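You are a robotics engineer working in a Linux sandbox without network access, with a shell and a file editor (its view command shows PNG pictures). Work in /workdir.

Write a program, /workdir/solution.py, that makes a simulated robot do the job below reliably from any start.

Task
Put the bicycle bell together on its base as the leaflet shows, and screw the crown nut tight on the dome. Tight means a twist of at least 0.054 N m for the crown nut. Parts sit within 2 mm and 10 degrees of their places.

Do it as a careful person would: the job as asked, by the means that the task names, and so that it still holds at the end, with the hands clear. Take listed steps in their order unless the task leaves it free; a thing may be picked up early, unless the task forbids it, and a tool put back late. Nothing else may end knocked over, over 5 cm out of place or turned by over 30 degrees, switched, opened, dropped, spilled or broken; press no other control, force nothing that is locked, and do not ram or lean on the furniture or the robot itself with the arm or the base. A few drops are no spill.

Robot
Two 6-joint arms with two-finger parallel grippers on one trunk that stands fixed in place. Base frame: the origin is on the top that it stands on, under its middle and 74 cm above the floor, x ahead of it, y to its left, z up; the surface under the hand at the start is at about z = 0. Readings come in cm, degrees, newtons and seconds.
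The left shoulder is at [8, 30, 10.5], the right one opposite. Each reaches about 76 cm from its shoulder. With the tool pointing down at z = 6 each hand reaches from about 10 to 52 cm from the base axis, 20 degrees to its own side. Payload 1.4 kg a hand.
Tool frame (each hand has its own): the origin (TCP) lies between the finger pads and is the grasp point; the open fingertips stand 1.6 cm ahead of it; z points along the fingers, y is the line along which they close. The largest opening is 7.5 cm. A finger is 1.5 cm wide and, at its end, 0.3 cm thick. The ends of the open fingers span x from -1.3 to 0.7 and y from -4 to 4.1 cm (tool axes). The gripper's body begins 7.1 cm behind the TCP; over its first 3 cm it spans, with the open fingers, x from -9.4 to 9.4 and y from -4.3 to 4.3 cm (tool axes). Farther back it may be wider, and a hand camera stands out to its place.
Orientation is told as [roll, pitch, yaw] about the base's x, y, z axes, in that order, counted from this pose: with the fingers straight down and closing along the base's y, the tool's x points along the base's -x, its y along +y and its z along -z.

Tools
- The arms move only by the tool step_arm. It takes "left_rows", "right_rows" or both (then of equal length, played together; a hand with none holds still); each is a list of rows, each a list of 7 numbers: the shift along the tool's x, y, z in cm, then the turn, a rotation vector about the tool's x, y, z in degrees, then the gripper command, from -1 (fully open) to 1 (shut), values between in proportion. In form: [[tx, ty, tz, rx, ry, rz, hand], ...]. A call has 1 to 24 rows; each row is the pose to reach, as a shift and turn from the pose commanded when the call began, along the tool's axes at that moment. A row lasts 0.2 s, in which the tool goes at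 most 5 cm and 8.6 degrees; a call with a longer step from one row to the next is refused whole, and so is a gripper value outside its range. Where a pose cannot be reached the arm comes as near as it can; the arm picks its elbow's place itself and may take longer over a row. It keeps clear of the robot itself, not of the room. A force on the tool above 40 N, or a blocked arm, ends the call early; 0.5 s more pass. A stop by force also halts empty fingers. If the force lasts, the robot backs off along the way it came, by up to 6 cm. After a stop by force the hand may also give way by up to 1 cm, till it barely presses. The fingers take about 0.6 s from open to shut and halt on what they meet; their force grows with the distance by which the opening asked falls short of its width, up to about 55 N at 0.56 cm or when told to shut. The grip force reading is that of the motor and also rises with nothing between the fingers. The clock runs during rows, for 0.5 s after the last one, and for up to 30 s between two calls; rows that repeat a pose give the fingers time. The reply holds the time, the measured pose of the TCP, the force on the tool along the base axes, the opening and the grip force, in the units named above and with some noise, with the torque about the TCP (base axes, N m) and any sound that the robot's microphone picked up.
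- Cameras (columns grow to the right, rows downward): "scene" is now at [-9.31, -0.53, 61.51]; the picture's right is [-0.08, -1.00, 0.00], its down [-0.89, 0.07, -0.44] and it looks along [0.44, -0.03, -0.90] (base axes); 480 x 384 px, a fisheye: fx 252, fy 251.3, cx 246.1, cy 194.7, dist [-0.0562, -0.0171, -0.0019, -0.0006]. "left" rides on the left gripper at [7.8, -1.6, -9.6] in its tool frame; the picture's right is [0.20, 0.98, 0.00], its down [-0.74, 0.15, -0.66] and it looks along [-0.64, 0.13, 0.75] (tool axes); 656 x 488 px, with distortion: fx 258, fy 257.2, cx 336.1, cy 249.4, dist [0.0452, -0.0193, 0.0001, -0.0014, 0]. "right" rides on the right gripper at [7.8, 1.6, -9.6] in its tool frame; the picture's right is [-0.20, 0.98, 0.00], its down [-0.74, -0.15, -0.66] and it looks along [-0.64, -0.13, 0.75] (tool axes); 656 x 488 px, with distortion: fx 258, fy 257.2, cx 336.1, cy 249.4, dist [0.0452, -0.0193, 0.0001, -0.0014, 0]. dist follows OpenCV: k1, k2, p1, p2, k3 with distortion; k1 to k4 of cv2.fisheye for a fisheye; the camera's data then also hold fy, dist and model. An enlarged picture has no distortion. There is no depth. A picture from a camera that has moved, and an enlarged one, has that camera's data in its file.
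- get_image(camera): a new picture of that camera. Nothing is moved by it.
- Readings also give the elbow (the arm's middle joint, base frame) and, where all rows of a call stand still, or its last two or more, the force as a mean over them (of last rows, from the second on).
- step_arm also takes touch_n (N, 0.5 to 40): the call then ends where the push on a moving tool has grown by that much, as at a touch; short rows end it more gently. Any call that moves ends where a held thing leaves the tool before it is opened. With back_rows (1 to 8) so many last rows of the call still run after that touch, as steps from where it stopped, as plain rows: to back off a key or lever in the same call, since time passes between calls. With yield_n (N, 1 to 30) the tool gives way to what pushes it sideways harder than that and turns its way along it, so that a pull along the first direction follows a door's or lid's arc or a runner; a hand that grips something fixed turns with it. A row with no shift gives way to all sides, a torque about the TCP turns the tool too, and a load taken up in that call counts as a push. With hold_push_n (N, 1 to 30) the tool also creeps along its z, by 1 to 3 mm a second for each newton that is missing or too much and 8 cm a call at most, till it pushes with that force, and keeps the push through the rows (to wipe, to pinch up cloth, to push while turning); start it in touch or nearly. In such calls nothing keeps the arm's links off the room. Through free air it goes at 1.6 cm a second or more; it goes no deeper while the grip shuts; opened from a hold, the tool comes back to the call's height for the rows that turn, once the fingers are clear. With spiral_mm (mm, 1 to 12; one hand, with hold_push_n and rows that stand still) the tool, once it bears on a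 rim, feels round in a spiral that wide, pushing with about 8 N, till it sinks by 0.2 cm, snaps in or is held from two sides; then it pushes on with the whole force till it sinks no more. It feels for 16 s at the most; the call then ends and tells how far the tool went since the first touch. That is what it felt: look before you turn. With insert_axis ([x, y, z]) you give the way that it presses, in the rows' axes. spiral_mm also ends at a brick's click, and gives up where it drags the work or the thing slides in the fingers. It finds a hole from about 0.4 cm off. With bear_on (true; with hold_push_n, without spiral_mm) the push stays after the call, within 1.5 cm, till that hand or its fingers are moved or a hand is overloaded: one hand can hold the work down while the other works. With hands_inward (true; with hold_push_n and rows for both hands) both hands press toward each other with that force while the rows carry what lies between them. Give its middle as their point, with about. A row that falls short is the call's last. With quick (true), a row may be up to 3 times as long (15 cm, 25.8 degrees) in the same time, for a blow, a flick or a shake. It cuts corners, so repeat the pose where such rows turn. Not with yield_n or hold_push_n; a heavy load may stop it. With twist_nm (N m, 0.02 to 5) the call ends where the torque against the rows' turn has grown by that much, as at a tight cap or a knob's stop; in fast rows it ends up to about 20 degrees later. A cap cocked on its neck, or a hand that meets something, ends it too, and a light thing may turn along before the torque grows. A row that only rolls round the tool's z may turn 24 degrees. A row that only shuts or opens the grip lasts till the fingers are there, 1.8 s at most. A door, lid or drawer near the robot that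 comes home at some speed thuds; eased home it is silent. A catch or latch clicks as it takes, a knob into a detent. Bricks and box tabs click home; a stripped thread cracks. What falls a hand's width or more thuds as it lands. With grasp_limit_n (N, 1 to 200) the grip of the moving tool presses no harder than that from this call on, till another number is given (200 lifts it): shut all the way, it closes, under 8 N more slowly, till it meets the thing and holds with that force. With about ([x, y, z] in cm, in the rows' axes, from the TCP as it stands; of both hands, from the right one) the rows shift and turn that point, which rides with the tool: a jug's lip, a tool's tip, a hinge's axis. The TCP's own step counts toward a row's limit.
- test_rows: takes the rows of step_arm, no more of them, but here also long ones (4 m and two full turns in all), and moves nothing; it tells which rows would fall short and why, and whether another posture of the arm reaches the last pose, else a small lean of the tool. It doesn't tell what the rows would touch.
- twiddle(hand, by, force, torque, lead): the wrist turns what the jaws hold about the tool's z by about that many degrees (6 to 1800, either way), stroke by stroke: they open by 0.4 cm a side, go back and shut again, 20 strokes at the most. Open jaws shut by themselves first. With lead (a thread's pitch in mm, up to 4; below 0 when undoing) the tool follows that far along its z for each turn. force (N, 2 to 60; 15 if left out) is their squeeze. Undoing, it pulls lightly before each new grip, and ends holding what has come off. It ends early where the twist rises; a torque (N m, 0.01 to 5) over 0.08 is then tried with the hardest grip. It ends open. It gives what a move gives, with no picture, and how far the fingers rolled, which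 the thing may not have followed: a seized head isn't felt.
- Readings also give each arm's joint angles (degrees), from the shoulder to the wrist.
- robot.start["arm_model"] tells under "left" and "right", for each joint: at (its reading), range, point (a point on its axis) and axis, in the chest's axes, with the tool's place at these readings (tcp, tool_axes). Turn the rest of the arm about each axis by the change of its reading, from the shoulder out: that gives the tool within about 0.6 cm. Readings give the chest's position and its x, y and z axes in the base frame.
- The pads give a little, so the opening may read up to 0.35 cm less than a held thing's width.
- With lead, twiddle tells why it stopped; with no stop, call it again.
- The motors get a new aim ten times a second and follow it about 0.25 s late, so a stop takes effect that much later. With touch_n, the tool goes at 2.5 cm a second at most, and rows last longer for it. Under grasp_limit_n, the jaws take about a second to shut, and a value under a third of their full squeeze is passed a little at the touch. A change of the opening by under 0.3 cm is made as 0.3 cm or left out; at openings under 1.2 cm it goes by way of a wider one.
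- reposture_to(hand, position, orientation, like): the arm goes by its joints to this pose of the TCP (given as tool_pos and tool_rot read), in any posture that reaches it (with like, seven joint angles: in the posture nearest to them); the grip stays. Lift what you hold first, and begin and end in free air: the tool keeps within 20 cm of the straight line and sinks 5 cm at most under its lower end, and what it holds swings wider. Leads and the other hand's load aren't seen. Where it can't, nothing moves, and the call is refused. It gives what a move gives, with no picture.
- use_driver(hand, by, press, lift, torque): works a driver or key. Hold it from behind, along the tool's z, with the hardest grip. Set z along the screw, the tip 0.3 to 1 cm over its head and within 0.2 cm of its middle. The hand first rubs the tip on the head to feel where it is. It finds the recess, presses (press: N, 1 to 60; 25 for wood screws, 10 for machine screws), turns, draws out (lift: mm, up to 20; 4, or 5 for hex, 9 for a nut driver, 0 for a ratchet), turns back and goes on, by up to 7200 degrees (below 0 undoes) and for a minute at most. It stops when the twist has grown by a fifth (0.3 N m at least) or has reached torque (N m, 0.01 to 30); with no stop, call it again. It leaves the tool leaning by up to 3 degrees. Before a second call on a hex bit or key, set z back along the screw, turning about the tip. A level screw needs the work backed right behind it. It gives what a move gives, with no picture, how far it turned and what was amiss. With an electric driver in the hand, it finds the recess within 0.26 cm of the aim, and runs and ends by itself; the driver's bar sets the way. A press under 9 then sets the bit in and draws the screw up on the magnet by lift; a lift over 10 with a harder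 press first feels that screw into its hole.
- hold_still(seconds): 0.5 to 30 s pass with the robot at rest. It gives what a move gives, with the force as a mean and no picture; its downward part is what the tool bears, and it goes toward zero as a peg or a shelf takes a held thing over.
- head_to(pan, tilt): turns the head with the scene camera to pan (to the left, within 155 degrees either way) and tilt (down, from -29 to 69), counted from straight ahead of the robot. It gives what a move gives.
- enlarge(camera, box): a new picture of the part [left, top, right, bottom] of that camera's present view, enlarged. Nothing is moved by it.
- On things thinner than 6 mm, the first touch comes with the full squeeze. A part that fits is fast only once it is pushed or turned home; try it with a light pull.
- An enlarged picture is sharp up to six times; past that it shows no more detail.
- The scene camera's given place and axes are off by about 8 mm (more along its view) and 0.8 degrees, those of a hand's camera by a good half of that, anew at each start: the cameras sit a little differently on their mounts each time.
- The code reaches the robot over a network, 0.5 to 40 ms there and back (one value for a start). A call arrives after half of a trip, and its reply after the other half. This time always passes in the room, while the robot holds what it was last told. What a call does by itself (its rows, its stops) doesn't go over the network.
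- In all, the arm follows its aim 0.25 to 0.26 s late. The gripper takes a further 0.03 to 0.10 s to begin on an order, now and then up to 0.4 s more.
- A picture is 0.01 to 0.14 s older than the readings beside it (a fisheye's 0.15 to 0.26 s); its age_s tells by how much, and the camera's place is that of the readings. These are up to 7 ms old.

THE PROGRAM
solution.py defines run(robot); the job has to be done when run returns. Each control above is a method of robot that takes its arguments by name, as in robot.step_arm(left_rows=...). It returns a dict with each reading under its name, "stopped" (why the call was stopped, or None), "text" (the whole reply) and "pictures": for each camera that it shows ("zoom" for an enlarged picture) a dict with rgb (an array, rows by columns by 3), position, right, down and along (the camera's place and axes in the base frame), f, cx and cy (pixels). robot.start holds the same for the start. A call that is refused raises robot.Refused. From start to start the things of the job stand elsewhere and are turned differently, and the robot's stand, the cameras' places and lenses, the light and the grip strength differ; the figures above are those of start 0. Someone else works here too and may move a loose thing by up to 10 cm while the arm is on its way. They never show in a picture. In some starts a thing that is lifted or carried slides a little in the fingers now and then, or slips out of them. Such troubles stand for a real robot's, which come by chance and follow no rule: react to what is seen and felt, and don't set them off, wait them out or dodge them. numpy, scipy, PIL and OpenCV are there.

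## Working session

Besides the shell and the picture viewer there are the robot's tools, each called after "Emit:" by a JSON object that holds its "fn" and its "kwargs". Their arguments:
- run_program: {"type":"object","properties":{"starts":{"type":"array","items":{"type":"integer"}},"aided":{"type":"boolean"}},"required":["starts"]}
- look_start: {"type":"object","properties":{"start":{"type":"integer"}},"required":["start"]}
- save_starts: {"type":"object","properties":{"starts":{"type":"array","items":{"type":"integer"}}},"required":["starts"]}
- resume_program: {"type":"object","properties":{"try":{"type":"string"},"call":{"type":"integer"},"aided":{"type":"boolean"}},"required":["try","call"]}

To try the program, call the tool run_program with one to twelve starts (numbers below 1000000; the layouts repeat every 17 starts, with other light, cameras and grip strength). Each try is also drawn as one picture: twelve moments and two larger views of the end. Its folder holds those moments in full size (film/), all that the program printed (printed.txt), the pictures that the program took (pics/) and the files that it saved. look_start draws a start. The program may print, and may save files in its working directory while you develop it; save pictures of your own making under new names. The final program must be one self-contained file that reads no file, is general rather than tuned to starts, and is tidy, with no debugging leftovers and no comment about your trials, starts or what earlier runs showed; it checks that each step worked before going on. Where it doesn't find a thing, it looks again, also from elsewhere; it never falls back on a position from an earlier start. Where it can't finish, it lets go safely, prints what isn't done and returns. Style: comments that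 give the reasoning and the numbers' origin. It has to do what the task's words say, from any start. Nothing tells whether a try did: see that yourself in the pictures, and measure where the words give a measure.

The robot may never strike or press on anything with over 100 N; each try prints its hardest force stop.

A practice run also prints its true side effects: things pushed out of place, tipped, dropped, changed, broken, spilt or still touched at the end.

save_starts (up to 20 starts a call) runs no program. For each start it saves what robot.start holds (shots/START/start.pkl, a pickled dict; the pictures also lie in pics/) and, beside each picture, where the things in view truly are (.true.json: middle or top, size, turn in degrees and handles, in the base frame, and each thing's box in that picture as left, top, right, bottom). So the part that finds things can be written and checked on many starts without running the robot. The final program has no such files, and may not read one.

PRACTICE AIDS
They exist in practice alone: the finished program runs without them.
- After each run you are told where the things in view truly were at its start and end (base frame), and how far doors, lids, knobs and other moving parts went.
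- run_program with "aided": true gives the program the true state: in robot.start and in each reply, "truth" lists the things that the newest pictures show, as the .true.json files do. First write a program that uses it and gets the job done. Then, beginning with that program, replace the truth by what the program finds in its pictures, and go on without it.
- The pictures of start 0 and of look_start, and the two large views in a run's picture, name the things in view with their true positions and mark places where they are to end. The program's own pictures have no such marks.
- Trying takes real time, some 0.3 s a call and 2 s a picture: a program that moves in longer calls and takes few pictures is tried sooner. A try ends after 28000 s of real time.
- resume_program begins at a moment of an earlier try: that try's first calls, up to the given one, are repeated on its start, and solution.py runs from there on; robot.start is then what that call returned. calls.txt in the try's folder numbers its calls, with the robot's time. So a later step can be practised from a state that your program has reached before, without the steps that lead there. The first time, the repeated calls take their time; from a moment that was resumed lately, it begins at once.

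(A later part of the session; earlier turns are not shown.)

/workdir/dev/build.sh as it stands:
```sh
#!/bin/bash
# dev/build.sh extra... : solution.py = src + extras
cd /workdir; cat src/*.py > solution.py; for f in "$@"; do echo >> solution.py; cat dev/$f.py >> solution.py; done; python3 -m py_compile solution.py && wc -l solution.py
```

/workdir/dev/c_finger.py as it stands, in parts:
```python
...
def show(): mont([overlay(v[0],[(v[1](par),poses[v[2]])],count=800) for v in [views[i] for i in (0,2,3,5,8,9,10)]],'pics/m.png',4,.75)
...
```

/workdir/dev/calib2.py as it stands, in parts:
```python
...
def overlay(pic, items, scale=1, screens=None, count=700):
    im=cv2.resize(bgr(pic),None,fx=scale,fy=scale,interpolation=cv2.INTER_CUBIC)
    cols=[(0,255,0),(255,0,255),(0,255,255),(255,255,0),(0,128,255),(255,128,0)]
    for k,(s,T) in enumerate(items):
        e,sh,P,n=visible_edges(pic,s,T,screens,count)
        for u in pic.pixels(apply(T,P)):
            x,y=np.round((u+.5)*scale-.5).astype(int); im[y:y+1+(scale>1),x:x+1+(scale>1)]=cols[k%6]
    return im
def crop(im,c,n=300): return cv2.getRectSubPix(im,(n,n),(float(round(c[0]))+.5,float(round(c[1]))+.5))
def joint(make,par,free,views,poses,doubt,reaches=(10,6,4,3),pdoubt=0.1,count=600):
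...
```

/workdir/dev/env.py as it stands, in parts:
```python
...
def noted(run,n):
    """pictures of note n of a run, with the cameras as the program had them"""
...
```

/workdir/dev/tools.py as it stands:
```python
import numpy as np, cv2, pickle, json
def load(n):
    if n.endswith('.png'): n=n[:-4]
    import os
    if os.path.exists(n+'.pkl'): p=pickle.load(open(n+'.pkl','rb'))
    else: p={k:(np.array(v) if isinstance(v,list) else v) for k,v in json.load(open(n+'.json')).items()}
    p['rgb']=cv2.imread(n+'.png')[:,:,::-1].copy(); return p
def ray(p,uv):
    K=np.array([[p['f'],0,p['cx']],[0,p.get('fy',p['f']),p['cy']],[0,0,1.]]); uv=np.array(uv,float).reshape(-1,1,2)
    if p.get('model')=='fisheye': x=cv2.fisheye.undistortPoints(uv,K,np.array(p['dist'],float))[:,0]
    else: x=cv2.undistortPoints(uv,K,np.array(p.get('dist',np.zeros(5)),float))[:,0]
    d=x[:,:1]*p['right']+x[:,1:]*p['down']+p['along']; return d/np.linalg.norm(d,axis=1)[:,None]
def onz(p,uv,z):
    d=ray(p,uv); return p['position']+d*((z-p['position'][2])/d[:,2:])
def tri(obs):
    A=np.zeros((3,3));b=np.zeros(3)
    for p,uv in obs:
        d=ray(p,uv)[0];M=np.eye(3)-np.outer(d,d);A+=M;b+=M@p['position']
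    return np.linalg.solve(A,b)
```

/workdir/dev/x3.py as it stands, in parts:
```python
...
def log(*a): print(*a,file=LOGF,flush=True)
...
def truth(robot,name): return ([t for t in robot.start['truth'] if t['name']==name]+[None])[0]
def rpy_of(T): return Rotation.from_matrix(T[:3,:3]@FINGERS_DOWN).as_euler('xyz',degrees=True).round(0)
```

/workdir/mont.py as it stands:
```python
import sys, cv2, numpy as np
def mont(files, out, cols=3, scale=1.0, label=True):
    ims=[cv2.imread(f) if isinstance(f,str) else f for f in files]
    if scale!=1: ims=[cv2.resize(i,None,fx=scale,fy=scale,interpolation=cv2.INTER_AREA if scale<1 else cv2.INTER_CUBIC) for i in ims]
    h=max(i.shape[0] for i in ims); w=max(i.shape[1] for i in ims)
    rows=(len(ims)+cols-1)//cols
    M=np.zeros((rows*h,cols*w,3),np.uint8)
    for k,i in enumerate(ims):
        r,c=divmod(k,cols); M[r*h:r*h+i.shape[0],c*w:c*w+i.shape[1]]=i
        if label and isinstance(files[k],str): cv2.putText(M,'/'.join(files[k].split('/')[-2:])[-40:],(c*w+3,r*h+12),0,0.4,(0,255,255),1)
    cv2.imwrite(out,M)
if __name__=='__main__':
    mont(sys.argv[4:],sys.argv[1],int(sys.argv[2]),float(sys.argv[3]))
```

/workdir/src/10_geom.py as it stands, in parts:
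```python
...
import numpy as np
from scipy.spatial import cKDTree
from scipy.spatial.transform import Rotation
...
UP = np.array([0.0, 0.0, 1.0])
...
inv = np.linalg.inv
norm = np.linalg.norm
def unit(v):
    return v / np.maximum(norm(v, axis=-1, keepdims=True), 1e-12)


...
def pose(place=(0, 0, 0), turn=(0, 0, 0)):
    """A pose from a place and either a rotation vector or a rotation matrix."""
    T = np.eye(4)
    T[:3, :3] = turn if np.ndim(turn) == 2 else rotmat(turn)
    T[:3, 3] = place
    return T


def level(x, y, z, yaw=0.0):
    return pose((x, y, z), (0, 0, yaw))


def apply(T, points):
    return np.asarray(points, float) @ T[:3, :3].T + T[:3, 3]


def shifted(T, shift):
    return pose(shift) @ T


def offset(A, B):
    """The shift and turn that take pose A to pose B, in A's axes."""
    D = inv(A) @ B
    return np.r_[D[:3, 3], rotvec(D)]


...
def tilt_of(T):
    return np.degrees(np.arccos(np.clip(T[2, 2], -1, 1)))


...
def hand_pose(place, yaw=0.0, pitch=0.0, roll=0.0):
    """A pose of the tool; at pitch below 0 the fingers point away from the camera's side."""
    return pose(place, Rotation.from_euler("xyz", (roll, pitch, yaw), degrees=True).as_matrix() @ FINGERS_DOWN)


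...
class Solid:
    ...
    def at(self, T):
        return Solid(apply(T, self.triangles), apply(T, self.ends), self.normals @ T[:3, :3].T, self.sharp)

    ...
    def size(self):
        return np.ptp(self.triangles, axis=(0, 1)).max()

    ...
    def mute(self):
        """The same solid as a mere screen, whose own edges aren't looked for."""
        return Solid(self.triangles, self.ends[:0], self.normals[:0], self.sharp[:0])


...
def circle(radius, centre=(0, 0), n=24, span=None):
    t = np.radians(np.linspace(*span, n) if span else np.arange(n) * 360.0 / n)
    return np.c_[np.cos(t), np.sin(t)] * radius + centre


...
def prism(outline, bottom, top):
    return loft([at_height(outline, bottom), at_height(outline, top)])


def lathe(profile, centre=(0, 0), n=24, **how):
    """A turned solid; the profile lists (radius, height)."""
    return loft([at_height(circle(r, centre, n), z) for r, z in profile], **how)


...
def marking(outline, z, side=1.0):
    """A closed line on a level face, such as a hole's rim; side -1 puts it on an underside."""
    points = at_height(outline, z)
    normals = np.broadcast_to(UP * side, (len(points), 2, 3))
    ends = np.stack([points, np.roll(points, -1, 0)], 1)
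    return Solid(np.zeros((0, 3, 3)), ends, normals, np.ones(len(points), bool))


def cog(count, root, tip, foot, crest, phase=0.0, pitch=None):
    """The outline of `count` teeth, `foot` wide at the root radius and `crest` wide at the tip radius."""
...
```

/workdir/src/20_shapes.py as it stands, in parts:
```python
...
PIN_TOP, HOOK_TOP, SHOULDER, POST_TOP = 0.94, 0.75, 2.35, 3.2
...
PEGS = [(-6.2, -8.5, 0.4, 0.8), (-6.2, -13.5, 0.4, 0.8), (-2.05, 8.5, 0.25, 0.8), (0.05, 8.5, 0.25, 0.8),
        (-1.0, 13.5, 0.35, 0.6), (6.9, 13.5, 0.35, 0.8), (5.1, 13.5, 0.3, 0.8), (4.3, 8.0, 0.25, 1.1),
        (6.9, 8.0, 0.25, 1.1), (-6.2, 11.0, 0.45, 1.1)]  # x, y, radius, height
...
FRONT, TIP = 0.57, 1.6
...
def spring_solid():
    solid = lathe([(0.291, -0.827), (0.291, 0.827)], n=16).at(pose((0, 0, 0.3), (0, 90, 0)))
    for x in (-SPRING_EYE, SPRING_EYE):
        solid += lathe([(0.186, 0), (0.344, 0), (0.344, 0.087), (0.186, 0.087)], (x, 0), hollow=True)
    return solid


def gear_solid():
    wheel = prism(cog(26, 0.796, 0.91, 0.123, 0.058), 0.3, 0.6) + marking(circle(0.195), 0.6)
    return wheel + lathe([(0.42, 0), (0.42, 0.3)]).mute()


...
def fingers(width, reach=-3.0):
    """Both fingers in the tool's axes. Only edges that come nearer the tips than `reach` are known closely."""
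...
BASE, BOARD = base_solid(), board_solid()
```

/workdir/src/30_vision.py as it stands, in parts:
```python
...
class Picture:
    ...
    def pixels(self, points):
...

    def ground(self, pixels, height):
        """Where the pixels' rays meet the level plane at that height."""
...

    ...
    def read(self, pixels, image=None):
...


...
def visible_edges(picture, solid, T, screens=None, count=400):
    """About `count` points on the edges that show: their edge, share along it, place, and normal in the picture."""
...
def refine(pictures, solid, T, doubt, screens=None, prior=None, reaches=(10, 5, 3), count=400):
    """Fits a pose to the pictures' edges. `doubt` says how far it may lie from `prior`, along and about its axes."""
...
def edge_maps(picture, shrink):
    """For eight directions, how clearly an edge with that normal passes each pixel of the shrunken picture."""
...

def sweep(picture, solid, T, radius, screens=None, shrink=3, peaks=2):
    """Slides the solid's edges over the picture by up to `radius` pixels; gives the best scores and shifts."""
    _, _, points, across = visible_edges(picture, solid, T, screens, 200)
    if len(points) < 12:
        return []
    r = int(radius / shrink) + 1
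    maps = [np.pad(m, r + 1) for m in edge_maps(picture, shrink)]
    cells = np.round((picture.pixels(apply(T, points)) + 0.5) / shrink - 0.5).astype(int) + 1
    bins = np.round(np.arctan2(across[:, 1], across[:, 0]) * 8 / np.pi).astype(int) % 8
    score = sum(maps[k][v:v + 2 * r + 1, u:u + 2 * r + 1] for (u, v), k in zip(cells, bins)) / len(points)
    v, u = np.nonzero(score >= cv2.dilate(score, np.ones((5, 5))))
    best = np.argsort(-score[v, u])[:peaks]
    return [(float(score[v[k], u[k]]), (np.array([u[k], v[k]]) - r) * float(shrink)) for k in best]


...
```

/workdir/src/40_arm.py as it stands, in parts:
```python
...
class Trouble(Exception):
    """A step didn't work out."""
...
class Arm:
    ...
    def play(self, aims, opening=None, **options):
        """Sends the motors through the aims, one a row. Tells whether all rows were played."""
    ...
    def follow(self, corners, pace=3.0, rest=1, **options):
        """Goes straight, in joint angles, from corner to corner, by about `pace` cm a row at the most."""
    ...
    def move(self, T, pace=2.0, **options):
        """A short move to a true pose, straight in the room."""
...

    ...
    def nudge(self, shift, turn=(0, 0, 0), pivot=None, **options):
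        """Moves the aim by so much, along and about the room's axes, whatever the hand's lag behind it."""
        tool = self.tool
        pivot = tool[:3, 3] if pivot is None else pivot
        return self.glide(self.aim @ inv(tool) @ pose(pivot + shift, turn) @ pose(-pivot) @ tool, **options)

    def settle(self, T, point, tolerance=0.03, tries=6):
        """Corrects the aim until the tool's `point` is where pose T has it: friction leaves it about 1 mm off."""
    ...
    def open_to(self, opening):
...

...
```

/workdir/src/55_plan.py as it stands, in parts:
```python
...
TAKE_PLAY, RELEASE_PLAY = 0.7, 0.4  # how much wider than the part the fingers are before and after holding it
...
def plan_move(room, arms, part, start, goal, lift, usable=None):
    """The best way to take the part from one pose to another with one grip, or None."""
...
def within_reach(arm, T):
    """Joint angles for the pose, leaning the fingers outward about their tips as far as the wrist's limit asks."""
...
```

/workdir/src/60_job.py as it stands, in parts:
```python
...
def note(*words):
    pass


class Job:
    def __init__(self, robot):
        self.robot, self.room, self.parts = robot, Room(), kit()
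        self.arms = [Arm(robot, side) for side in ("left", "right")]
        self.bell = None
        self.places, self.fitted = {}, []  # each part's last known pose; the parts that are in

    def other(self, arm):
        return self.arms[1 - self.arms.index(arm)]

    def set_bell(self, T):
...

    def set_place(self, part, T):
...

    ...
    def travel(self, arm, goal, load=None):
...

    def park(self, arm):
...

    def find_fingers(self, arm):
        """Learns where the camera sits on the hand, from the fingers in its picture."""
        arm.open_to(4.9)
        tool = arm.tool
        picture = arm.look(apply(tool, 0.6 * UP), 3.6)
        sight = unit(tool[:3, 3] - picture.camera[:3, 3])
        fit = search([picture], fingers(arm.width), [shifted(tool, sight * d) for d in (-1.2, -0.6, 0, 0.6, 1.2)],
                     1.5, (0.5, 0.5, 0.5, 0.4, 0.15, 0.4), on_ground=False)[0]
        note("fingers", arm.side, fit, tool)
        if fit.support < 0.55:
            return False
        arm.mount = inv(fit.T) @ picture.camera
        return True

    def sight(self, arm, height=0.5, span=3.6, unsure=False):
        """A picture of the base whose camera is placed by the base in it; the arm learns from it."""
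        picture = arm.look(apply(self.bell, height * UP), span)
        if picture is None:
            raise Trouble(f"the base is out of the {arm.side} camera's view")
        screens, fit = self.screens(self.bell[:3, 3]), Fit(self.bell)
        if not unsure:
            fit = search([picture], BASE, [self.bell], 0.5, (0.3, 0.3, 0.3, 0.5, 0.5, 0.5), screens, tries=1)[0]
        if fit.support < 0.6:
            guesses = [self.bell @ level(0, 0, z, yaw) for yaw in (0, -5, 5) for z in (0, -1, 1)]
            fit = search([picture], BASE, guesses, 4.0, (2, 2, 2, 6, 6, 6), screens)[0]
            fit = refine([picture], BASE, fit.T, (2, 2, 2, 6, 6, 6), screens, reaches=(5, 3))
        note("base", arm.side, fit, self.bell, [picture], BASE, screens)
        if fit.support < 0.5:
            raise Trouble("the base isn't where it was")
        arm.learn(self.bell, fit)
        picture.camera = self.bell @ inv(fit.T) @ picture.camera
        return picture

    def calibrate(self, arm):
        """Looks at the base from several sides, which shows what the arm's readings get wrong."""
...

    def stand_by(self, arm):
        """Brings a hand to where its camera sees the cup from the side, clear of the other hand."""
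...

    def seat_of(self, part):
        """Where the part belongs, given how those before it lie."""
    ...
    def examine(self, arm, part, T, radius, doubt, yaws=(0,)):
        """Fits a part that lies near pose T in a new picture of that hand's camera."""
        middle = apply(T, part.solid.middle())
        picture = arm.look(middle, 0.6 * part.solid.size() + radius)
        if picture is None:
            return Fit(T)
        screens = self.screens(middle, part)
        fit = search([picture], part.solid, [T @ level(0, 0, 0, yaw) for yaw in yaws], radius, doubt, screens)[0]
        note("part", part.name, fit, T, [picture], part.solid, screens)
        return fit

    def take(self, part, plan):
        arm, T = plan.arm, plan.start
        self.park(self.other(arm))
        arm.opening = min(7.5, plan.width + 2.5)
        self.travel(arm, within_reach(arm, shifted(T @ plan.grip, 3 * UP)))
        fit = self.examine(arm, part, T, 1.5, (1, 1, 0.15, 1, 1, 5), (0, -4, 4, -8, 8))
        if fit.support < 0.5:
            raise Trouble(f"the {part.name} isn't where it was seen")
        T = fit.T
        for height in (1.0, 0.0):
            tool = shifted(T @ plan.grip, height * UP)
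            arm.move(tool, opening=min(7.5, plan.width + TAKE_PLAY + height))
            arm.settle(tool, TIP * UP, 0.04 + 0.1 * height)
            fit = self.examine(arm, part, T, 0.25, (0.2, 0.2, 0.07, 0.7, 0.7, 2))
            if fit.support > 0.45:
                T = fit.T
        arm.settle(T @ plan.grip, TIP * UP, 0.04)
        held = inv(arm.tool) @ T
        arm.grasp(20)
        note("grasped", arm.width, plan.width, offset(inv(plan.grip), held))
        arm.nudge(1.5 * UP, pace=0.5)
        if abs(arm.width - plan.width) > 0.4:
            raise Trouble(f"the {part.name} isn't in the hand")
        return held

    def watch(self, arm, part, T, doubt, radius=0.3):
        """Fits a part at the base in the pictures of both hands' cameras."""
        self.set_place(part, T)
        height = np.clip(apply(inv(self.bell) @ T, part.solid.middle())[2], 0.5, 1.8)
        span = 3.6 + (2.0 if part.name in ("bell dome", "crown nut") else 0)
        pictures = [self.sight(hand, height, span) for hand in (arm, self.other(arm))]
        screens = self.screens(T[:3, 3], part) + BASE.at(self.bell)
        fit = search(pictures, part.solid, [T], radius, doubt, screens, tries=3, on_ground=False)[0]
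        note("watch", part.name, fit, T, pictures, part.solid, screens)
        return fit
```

View /workdir/pics/m.png

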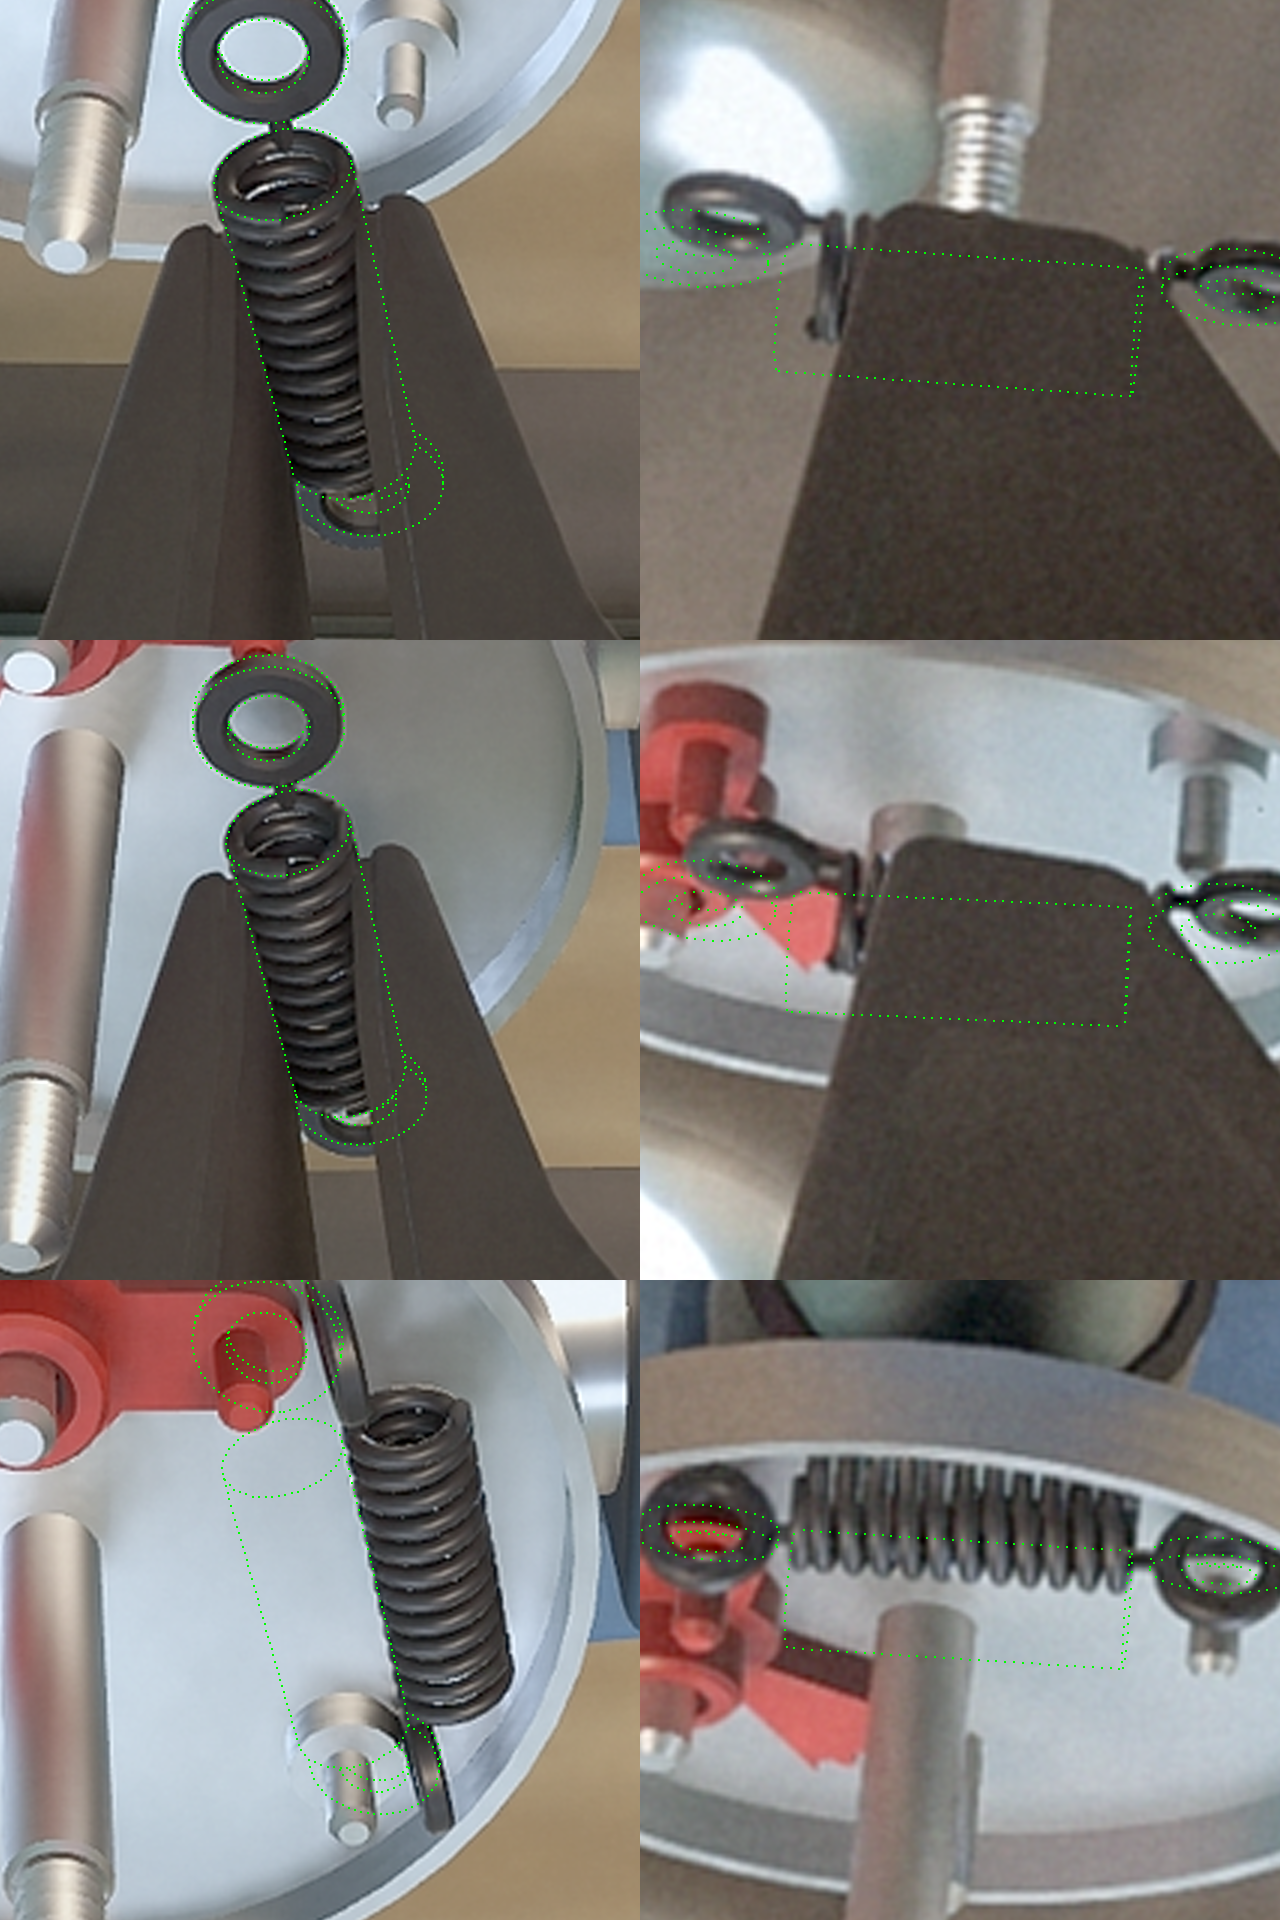

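```bash
cd /workdir && python3 - <<'EOF'
s=open('src/30_vision.py').read()
i=s.index('def sweep(')
s=s[:i]+'''def sweep(picture, solid, T, shifts, screens, shrink):
    """How well the solid's edges, moved by each of the shifts, meet the picture's; and how many edge points show."""
    _, _, points, across = visible_edges(picture, solid, T, screens, 200)
    if len(points) < 12:
        return np.zeros(shifts.shape[:-1]), 0
    middle = apply(T, solid.middle())
    moves = (picture.pixels(middle + shifts) - picture.pixels(middle)) / shrink
    r = int(min(np.abs(moves).max(), picture.width / shrink)) + 2
    maps = [np.pad(m, r + 1) for m in edge_maps(picture, shrink)]
    cells = np.round((picture.pixels(apply(T, points)) + 0.5) / shrink - 0.5).astype(int) + 1
    bins = np.round(np.arctan2(across[:, 1], across[:, 0]) * 8 / np.pi).astype(int) % 8
    score = sum(maps[k][v:v + 2 * r + 1, u:u + 2 * r + 1] for (u, v), k in zip(cells, bins)) / len(points)
    return picture.read(moves + r, score), len(points)


def search(pictures, solid, guesses, spans, doubt, screens=None, tries=4):
    """Fits near each guess, which may be off by up to the two or three vectors in `spans`. The best fit comes first."""
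    middle, starts = apply(guesses[0], solid.middle()), []
    scales = np.array([picture.f[0] / max(norm(middle - picture.camera[:3, 3]), 1.0) for picture in pictures])
    shrinks = np.clip(scales * solid.size() / 70, 1, 4).astype(int)
    step = (shrinks / scales).min()
    marks = [np.linspace(-1, 1, 2 * int(norm(span) / step) + 3) for span in spans]
    shares = np.stack(np.meshgrid(*marks, indexing="ij"), -1)
    shifts = shares @ np.array(spans, float)
    for T in guesses:
        scores, counts = zip(*(sweep(p, solid, T, shifts, screens, shrink) for p, shrink in zip(pictures, shrinks)))
        score = np.average(scores, 0, np.sqrt(counts) + 1e-6) * (1 - 0.1 * (shares ** 2).sum(-1))
        peaks = score >= maximum_filter(score, 5)
        starts += [(score[peaks][k], shifted(T, shifts[peaks][k])) for k in np.argsort(-score[peaks])[:tries]]
    starts.sort(key=lambda start: -start[0])
    reaches = (2 + 2 * shrinks.max(), 4, 3)
    return sorted((refine(pictures, solid, T, doubt, screens, reaches=reaches, count=250) for _, T in starts[:tries]),
                  key=lambda fit: -fit.support)


def flat(radius):
    """Spans for a search along the ground."""
    return np.eye(3)[:2] * radius
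'''
open('src/30_vision.py','w').write(s)
s=open('src/10_geom.py').read()
s=s.replace("from scipy.spatial import cKDTree","from scipy.ndimage import maximum_filter\nfrom scipy.spatial import cKDTree")
open('src/10_geom.py','w').write(s)
EOF
cat > dev/s1.py <<'EOF'
exec(open('/workdir/dev/env.py').read())
R='runs/011_start12'; ims=[]
def make(q):
    solid = lathe([(q['r'], -q['l']), (q['r'], q['l'])], n=16).at(pose((0, 0, q['h']), (0, 90, 0)))
    for x in (-q['e'], q['e']):
        solid += lathe([(q['ri'], 0), (q['ro'], 0), (q['ro'], q['t']), (q['ri'], q['t'])], (x, 0), hollow=True)
    return solid
par=dict(r=.291,l=.827,h=.3,e=1.266,ri=.186,ro=.344,t=.087)
W=level(33,-2,7.2)
views=[];poses=[]
for n in (43,46,49,52,55,67):
    pics,T,T0=noted(R,n)
    if n==67:
        gs=[T0@pose((0,.5,-.1))@pose((0,0,.3),(a,0,0))@pose((0,0,-.3)) for a in(-100,-80,-60,-120)]; scr=BASE.at(W)
    else:
        gs=[T]; tool=T@hand_pose((0,0,.3),0,-5,-6)@pose((-.06,0,.18-TIP)); scr=fingers(.55).at(shifted(tool,(.1,0,-.2)))+BASE.at(W)
    t=time.time(); fs=search(pics,make(par),gs,np.eye(3)*.45,(.2,.2,.2,3,3,3),scr); print(n,time.time()-t,[(round(f.support,2),offset(T,f.T).round(2)) for f in fs[:3]])
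    poses.append(fs[0].T); views+=[(p,len(poses)-1,scr) for p in pics]
par=joint(make,par,list(par),views,poses,(.3,.3,.3,5,5,5),reaches=(5,4,3,3))
for p,gi,scr in views:
    if gi in (0,1,5):
        T=poses[gi]; print(offset(W,T)); c=p.pixels(apply(T,(0,0,.3))); sc=2.2 if len(ims)%2==0 else 4
        im=overlay(p,[(make(par),T)],sc,scr,count=300); ims.append(crop(im,(c+.5)*sc,640)[80:560])
mont(ims,'pics/m.png',2)
EOF
python3 dev/s1.py
```

```text
43 0.2160191535949707 [(np.float64(0.66), array([ 0.15, -0.08, -0.18, -1.82, -0.75, -1.7 ])), (np.float64(0.48), array([ 0.19,  0.32, -0.01, -1.57, -1.91,  1.1 ])), (np.float64(0.36), array([ 0.35, -0.07,  0.22, -4.07,  0.21, -1.07]))]
46 0.23283839225769043 [(np.float64(0.7), array([ 0.21, -0.09, -0.21,  0.35, -2.24, -2.56])), (np.float64(0.5), array([-0.22,  0.04,  0.28,  2.82, -0.08, -0.4 ])), (np.float64(0.46), array([ 0.19, -0.47, -0.41, -0.41, -3.01, -0.93]))]
49 0.24121522903442383 [(np.float64(0.72), array([ 0.21, -0.07, -0.22,  0.27, -1.13, -1.38])), (np.float64(0.57), array([-0.03,  0.01,  0.  ,  1.41,  1.42, -0.12])), (np.float64(0.51), array([-0.26,  0.07,  0.29,  3.58,  0.79,  0.37]))]
52 0.2801535129547119 [(np.float64(0.72), array([ 0.23, -0.06, -0.22,  0.96, -1.29, -1.51])), (np.float64(0.58), array([-0.  , -0.04, -0.02, -0.78,  0.9 , -2.14])), (np.float64(0.48), array([ 0.22, -0.49, -0.43,  0.13, -2.58,  1.33]))]
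55 0.21997880935668945 [(np.float64(0.73), array([ 0.27, -0.08, -0.25, -0.75, -0.94, -1.56])), (np.float64(0.61), array([-0.01,  0.  ,  0.01, -0.1 , -0.02,  0.02])), (np.float64(0.5), array([-0.26,  0.  ,  0.23,  4.79,  1.12, -1.4 ]))]
67 0.2820570468902588 [(np.float64(0.68), array([   0.03,    0.25,    0.14, -109.33,    1.45,   -1.07])), (np.float64(0.64), array([   0.03,    0.28,    0.2 , -121.89,    2.23,   -0.85])), (np.float64(0.63), array([  0.03,   0.24,   0.08, -91.16,  -0.24,  -0.67]))]
r=0.288(0.001), l=0.811(0.002), h=0.284(0.002), e=1.264(0.001), ri=0.188(0.001), ro=0.344(0.001), t=0.086(0.002)
support [0.67 0.66 0.68 0.75 0.69 0.76 0.71 0.74 0.73 0.74 0.64 0.75]
[ 0.034  1.108  3.363 -3.996 -1.505  6.719]
[ 0.034  1.108  3.363 -3.996 -1.505  6.719]
[ 0.367  1.18   0.783 -1.764 -0.862  5.562]
[ 0.367  1.18   0.783 -1.764 -0.862  5.562]
[  0.018   1.584   0.353 -99.228  -6.561   5.719]
[  0.018   1.584   0.353 -99.228  -6.561   5.719]
```

View /workdir/pics/m.png

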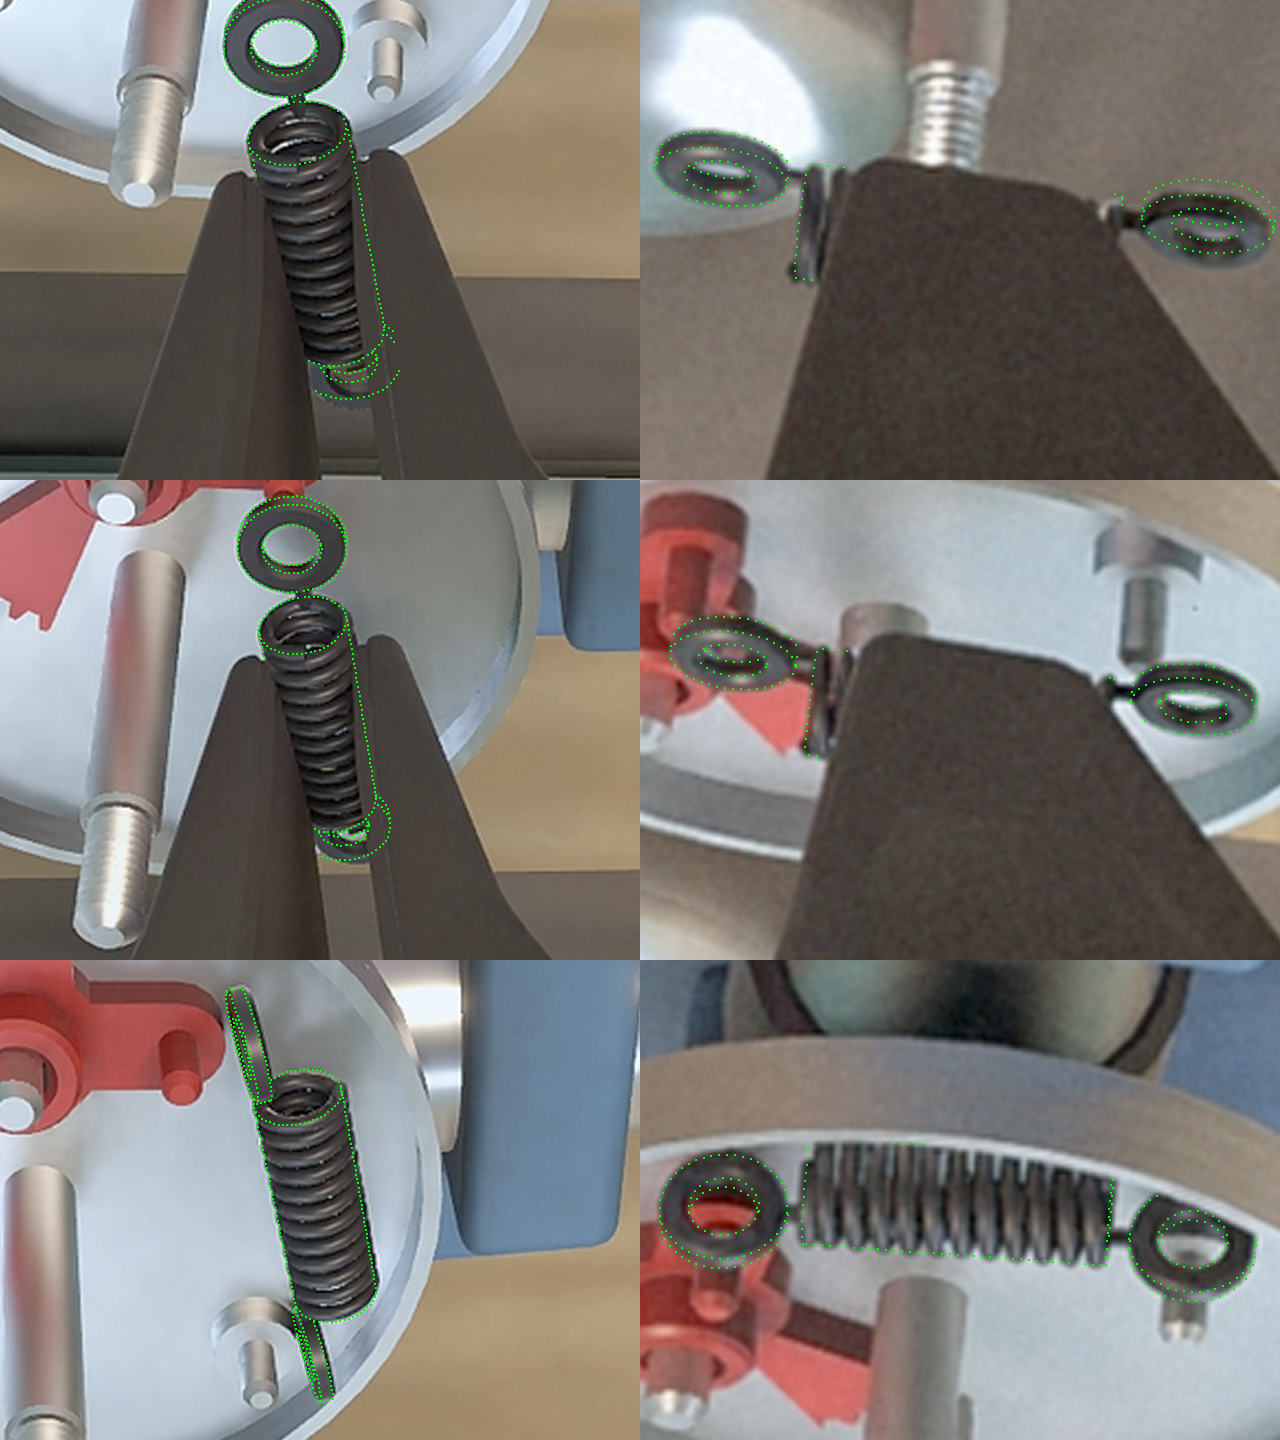

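```bash
cd /workdir && python3 - <<'EOF'
import json,glob
tr={}
for f in sorted(glob.glob('shots/12/pics/*.true.json'))+sorted(glob.glob('shots/13/pics/*.true.json')):
    for x in json.load(open(f))['things']: tr[(f.split('/')[1],x['name'])]=x
for k,x in tr.items(): print(k,{a:b for a,b in x.items() if a not in('name','box')})
EOF
cat > dev/s2.py <<'EOF'
exec(open('/workdir/dev/env.py').read())
R='runs/011_start12'; ims=[]
def make(q):
    wheel = prism(cog(26, q['root'], q['tip'], q['foot'], q['crest']), q['b'], .6) + marking(circle(q['h']), 0.6)
    return wheel + lathe([(0.42, 0), (0.42, q['b'])]).mute()
views=[];poses=[]
for n in (68,69,70):
    pics,T,T0=noted(R,n); p=pics[0]; c=apply(T,(0,0,.6)); cam=p.camera[:3,3]; k=(2.1-cam[2])/(c[2]-cam[2]); print(k, cam+(c-cam)*k)
    poses.append(shifted(T,(c-cam)*(k-1))); views.append((p,len(poses)-1,None))
par={a:b*1.07 for a,b in dict(root=.796,tip=.91,foot=.123,crest=.058,h=.195).items()}; par['b']=.28
par=joint(make,par,list(par),views,poses,(.3,.3,.001,.5,.5,5),reaches=(5,4,3,3))
for p,gi,scr in views:
    T=poses[gi]; c=p.pixels(apply(T,(0,0,.3))); sc=2.5
    im=overlay(p,[(make(par),T)],sc,scr,count=500); ims.append(crop(im,(c+.5)*sc,600))
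mont(ims,'pics/m.png',3)
EOF
python3 dev/s2.py
```

```text
('12', 'thumb lever') {'centre': [38.7, 11.5, 2.2], 'size': [2.7, 4.6, 1.0], 'yaw': -90.0, 'tilt': 0, 'foot_top_z': [1.7, 2.7]}
('12', 'lever spring') {'centre': [41.8, -13.4, 1.2], 'size': [3.2, 0.7, 0.6], 'yaw': -153.0, 'tilt': 0, 'foot_top_z': [0.9, 1.5]}
('12', 'rotor arm') {'centre': [25.0, 3.6, 1.9], 'size': [4.3, 1.1, 1.9], 'yaw': -158.0, 'tilt': 0, 'foot_top_z': [0.9, 2.8]}
('12', 'bell dome') {'centre': [31.6, -23.5, 1.1], 'size': [5.8, 5.8, 2.2], 'yaw': 118.0, 'tilt': 0, 'foot_top_z': [0.0, 2.2]}
('12', 'crown nut') {'centre': [42.9, -8.2, 1.4], 'size': [1.4, 1.4, 1.0], 'yaw': -7.0, 'tilt': 0, 'foot_top_z': [0.9, 1.9]}
('12', 'bell leaflet') {'centre': [57.0, -9.3, 13.3], 'size': [42.0, 19.3, 26.5], 'yaw': -89.0, 'tilt': 0, 'foot_top_z': [0.0, 26.5]}
('12', 'bell base') {'centre': [33.0, -2.0, 5.7], 'size': [11.2, 7.6, 9.5], 'yaw': -90.0, 'tilt': 0, 'foot_top_z': [0.9, 10.4]}
('12', 'bell board') {'centre': [33.0, -2.0, 1.0], 'size': [33.0, 20.0, 2.0], 'yaw': -90.0, 'tilt': 0, 'foot_top_z': [0.0, 2.0]}
('13', 'thumb lever') {'centre': [38.7, 11.5, 2.2], 'size': [2.7, 4.6, 1.0], 'yaw': -90.0, 'tilt': 0, 'foot_top_z': [1.7, 2.7]}
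('13', 'lever spring') {'centre': [31.8, 17.2, 0.3], 'size': [3.2, 0.7, 0.6], 'yaw': 1.0, 'tilt': 0, 'foot_top_z': [0.0, 0.6]}
('13', 'double gear') {'centre': [32.0, 11.5, 1.8], 'size': [1.8, 1.8, 0.6], 'yaw': -90.0, 'tilt': 0, 'foot_top_z': [1.5, 2.1]}
('13', 'rotor arm') {'centre': [20.2, -1.7, 1.0], 'size': [4.3, 1.1, 1.9], 'yaw': 3.0, 'tilt': 0, 'foot_top_z': [0.0, 1.9]}
('13', 'bell dome') {'centre': [32.9, -13.0, 2.0], 'size': [5.8, 5.8, 2.2], 'yaw': 65.0, 'tilt': 0, 'foot_top_z': [0.9, 3.1]}
('13', 'crown nut') {'centre': [44.0, 8.2, 0.7], 'size': [1.4, 1.4, 1.0], 'yaw': 91.0, 'tilt': 90, 'foot_top_z': [-0.1, 1.5]}
('13', 'bell leaflet') {'centre': [58.1, -8.0, 13.3], 'size': [42.0, 19.3, 26.5], 'yaw': -88.0, 'tilt': 0, 'foot_top_z': [0.0, 26.5]}
('13', 'bell base') {'centre': [33.0, -2.0, 5.7], 'size': [11.2, 7.6, 9.5], 'yaw': -90.0, 'tilt': 0, 'foot_top_z': [0.9, 10.4]}
('13', 'bell board') {'centre': [33.0, -2.0, 1.0], 'size': [33.0, 20.0, 2.0], 'yaw': -90.0, 'tilt': 0, 'foot_top_z': [0.0, 2.0]}
1.0713011106577193 [31.471 11.326  2.1  ]
1.0765989446315591 [31.492 11.295  2.1  ]
1.0806576202094973 [31.541 11.211  2.1  ]
root=0.858(0.001), tip=0.980(0.001), foot=0.132(0.001), crest=0.061(0.001), h=0.198(0.001), b=0.276(0.002)
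support [0.9  0.89 0.87]
```

View /workdir/pics/m.png

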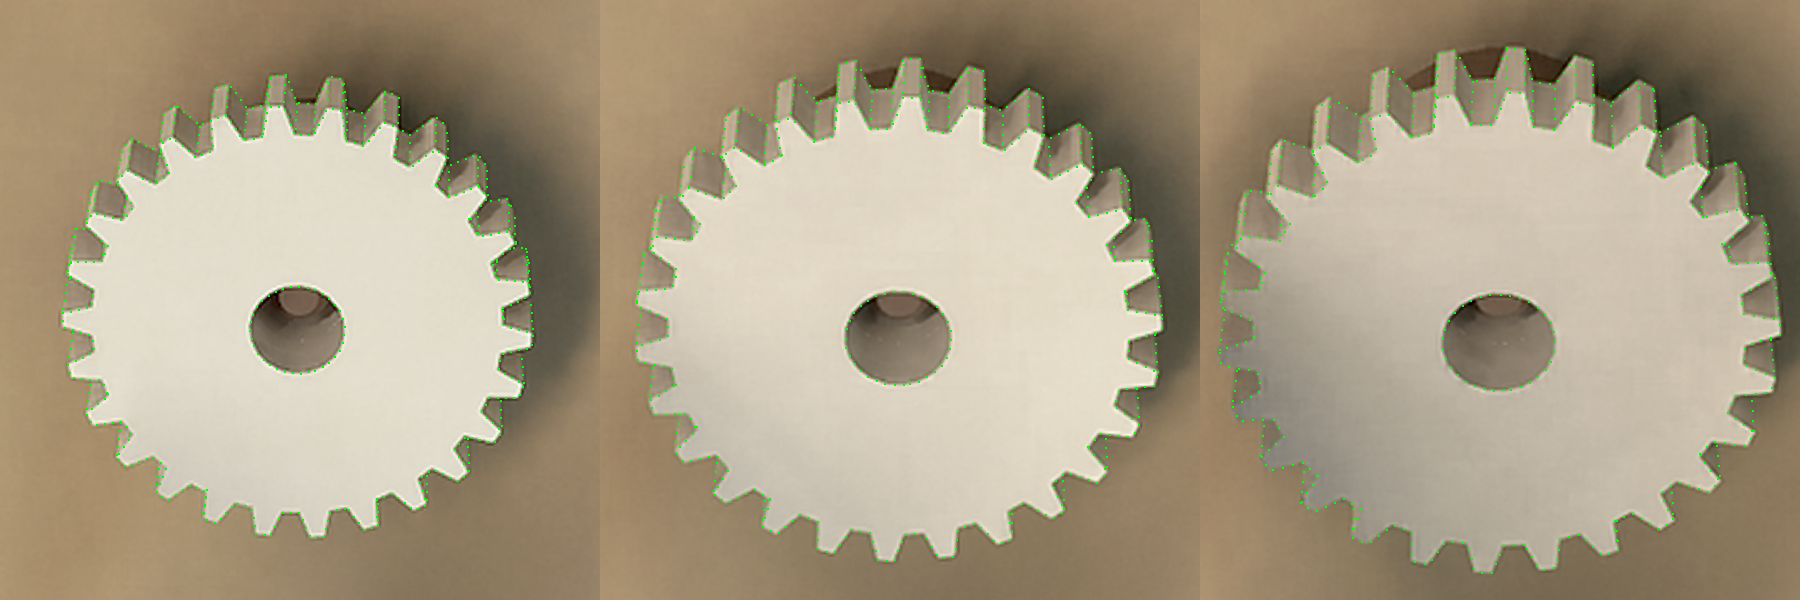

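```bash
cd /workdir && python3 - <<'EOF'
def sub(f,*pairs):
    s=open(f).read()
    for a,b in pairs:
        assert a in s,(f,a); s=s.replace(a,b)
    open(f,'w').write(s)
sub('src/20_shapes.py',
 ("lathe([(0.291, -0.827), (0.291, 0.827)], n=16).at(pose((0, 0, 0.3), (0, 90, 0)))","lathe([(0.288, -0.811), (0.288, 0.811)], n=16).at(pose((0, 0, 0.287), (0, 90, 0)))"),
 ("cog(26, 0.796, 0.91, 0.123, 0.058), 0.3, 0.6) + marking(circle(0.195), 0.6)","cog(26, 0.858, 0.98, 0.132, 0.061), 0.28, 0.6) + marking(circle(0.198), 0.6)"),
 ("lathe([(0.42, 0), (0.42, 0.3)]).mute()","lathe([(0.5, 0), (0.5, 0.28)]).mute()"),
 ("(6.9, 13.5, 0.35, 0.8), (5.1, 13.5, 0.3, 0.8)","(6.5, 13.5, 0.35, 0.8), (4.7, 13.5, 0.3, 0.8)"))
sub('src/40_arm.py',
 ('''        """Moves the aim by so much, along and about the room's axes, whatever the hand's lag behind it."""
        tool = self.tool
''','''        """Moves the aim by so much, along and about the room's axes.

        The hand's lag behind its aim is kept, as friction needs it, but no more of it than makes about
        5 N: the arm gives 1 mm for 2 N downward and for 0.7 N sideways.
        """
        tool, lag = self.tool, self.aim[:3, 3] - self.reading[:3, 3]
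        shift = shift + np.clip(lag, (-0.6, -0.6, -0.25), (0.6, 0.6, 1.5)) - lag
'''))
sub('src/60_job.py',
 ('''        sight = unit(tool[:3, 3] - picture.camera[:3, 3])
        fit = search([picture], fingers(arm.width), [shifted(tool, sight * d) for d in (-1.2, -0.6, 0, 0.6, 1.2)],
                     1.5, (0.5, 0.5, 0.5, 0.4, 0.15, 0.4), on_ground=False)[0]
''','''        axes = picture.camera[:3, :3].T
        guesses = [shifted(tool, axes[2] * depth) for depth in (0, -0.6, 0.6, -1.2, 1.2)]
        fit = search([picture], fingers(arm.width), guesses, 1.5 * axes[:2], (0.5, 0.5, 0.5, 0.4, 0.15, 0.4))[0]
'''),
 ("[self.bell], 0.5, (0.3","[self.bell], flat(0.5), (0.3"),
 ("guesses, 4.0, (2, 2","guesses, flat(4.0), (2, 2"),
 ("for yaw in yaws], radius, doubt","for yaw in yaws], flat(radius), doubt"))
s=open('src/60_job.py').read()
s=s[:s.index('    def watch(')]+'''    def watch(self, arm, part, T, radius, lean=0.0):
        """Fits a part at the base, near pose T, in the pictures of both hands' cameras."""
        self.set_place(part, T)
        height = np.clip(apply(inv(self.bell) @ T, part.solid.middle())[2], 0.5, 2.2)
        span = 3.6 + (1.5 if part.name in ("bell dome", "crown nut") else 0)
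        pictures = [self.sight(hand, height, span) for hand in (arm, self.other(arm))]
        screens = self.screens(T[:3, 3], part) + BASE.at(self.bell)
        turns = [np.zeros(3)] + ([*np.eye(3) * lean, *np.eye(3) * -lean] if lean else [])
        fit = search(pictures, part.solid, [turned(T, part.solid.middle(), turn) for turn in turns], np.eye(3) * radius,
                     (0.2, 0.2, 0.2, 2, 2, 2), screens, tries=len(turns) + 2)[0]
        note("watch", part.name, fit, T, pictures, part.solid, screens)
        return fit

    def check_hold(self, hold, seat, radius=0.2, lean=0.0):
        """Measures anew how the part sits in the fingers; tells how far it is from its seat."""
        arm, part = hold.arm, hold.part
        fit = self.watch(arm, part, hold.place, radius, lean)
        if fit.support < 0.5:
            fit = self.watch(arm, part, hold.place, 0.7, 6.0)
        if fit.support < 0.4 or abs(arm.width - hold.width) > 0.4:
            raise Trouble(f"the {part.name} isn't in the fingers as it was")
        note("   at", offset(seat, fit.T), "in hand", offset(hold.place, fit.T), "lag", arm.reading[:3, 3] - arm.aim[:3, 3], arm.force, arm.width)
        hold.held = inv(arm.tool) @ fit.T
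        return (apply(seat, part.holes) - apply(fit.T, part.holes))

    def line_up(self, hold, seat):
        """Brings the part's holes to just above the pins."""
        arm, part = hold.arm, hold.part
        above = shifted(seat, (part.rise + 0.12) * UP)
        arm.move(shifted(above, 0.1 * UP) @ inv(hold.held))
        for _ in range(5):
            arm.settle(above @ inv(hold.held), apply(hold.held, part.holes.mean(0)), 0.025)
            miss = self.check_hold(hold, seat)
            if norm(miss[:, :2], axis=1).max() < 0.04 and tilt_of(inv(seat) @ hold.place) < 2.0:
                break

    def lower(self, hold, seat, height):
        """Lowers the part to that height above its seat, rubbing it round if it sticks. Tells whether it got there."""
        arm, part = hold.arm, hold.part
        miss = apply(seat, part.holes) - apply(hold.place, part.holes)
        for radius in (0, 0, 0.1, 0.17):
            arm.nudge(miss.mean(0) + height * UP, pace=0.3)
            if radius:
                arm.play([shifted(arm.aim, np.r_[step, 0]) for step in circle(radius, n=9, span=(0, 360))] + [arm.aim] * 2)
            miss = self.check_hold(hold, seat)
            if -miss[:, 2].min() < height + 0.1:
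                return True
        return False

    def insert(self, hold, seat):
        arm, part = hold.arm, hold.part
        self.set_place(part, hold.place)
        above = shifted(seat, (self.bell[2, 3] + POST_TOP + 0.5 - seat[2, 3]) * UP)
        self.travel(arm, within_reach(arm, above @ inv(hold.held)), (part, hold.held))
        self.stand_by(self.other(arm))
        self.check_hold(hold, seat, 0.4, 3.0)
        for _ in range(3):
            self.line_up(hold, seat)
            if self.lower(hold, seat, max(part.drop, part.rise - 0.3)):
                break
        else:
            raise Trouble(f"the {part.name} doesn't go on")
        for height in np.arange(part.drop, part.rise - 0.35, 0.6)[::-1]:
            if not self.lower(hold, seat, height):
                break

    def let_go(self, hold):
        arm = hold.arm
        arm.open_to(hold.width + RELEASE_PLAY)
        rise = self.bell[2, 3] + POST_TOP + 0.7 - apply(arm.tool, TIP * UP)[2]
        arm.follow([within_reach(arm, shifted(arm.tool, h * UP)) for h in np.linspace(0, max(rise, 1.5), 4)[1:]], pace=1.0)
'''
s=s.replace('''class Job:''','''class Hold:
    """A part in a hand: `held` is its pose in the tool's axes."""

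    def __init__(self, arm, part, held, width):
        self.arm, self.part, self.held, self.width = arm, part, held, width

    @property
    def place(self):
        return self.arm.tool @ self.held


class Job:''').replace("        return held\n","        return Hold(arm, part, held, plan.width)\n")
open('src/60_job.py','w').write(s)
sub('src/10_geom.py',('def offset(A, B):','''def turned(T, pivot, turn):
    """The pose turned about a point; both the point and the turn are in its own axes."""
    return T @ pose(pivot, turn) @ pose(-np.asarray(pivot))


def offset(A, B):'''))
EOF
cat > dev/x4.py <<'EOF'
def run(robot):
    J=Job(robot); b=truth(robot,'bell base')['centre']; W=level(b[0],b[1],7.2); J.set_bell(W)
    def tp(n,z):
        x=truth(robot,n); return None if x is None else level(x['centre'][0],x['centre'][1],x['centre'][2]-z,x['yaw'])
    starts=[W@level(6.5,13.5,-5.5),tp('lever spring',.3),W@level(-1,13.5,-5.7),W@level(-1,8.5,-5.5),tp('rotor arm',.95),W@level(-6.2,-8.5,-5.5),W@level(-6.2,-13.5,-5.5),tp('bell dome',1.07),tp('crown nut',.5)]
    for p,s in zip(J.parts,starts):
        if s is not None: J.set_place(p,s)
    for a in J.arms: J.find_fingers(a)
    for a in J.arms: J.calibrate(a); J.park(a)
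    for p in J.parts:
        if p not in J.places: continue
        seat=J.seat_of(p); G=shifted(seat,p.drop*UP); use=None if 'nut' not in p.name else p.grips[:,2,2]<-.999
        pl=plan_move(J.room,J.arms,p,J.places[p],G,p.rise-p.drop+.3,use)
        if pl is None: log('NO PLAN',p.name); J.places.pop(p) if 'rotor' not in p.name else 0; continue
        log('PLAN',p.name,pl.arm.side,round(pl.merit,2),rpy_of(pl.start@pl.grip),rpy_of(pl.goal@pl.grip),apply(pl.grip,(0.06,0,TIP)))
        hold=J.take(p,pl); seat=shifted(pl.goal,-p.drop*UP); arm=pl.arm
        J.insert(hold,seat)
        if 'nut' in p.name:
            for k in range(4):
                r=J.robot.twiddle(hand=arm.side,by=720,force=15,torque=.07,lead=.7); log(r['text']); arm.read(r); arm.aim=arm.reading
                f=J.watch(arm,p,seat,.5); log('NUT',offset(seat,f.T))
                if r['stopped']: break
        J.let_go(hold); f=J.watch(arm,p,seat,.3,4); log('FINAL',p.name,offset(seat,f.T)); print(p.name,offset(seat,f.T)); J.set_place(p,f.T)
EOF
dev/build.sh x3 x4
```

```text
1258 solution.py
```

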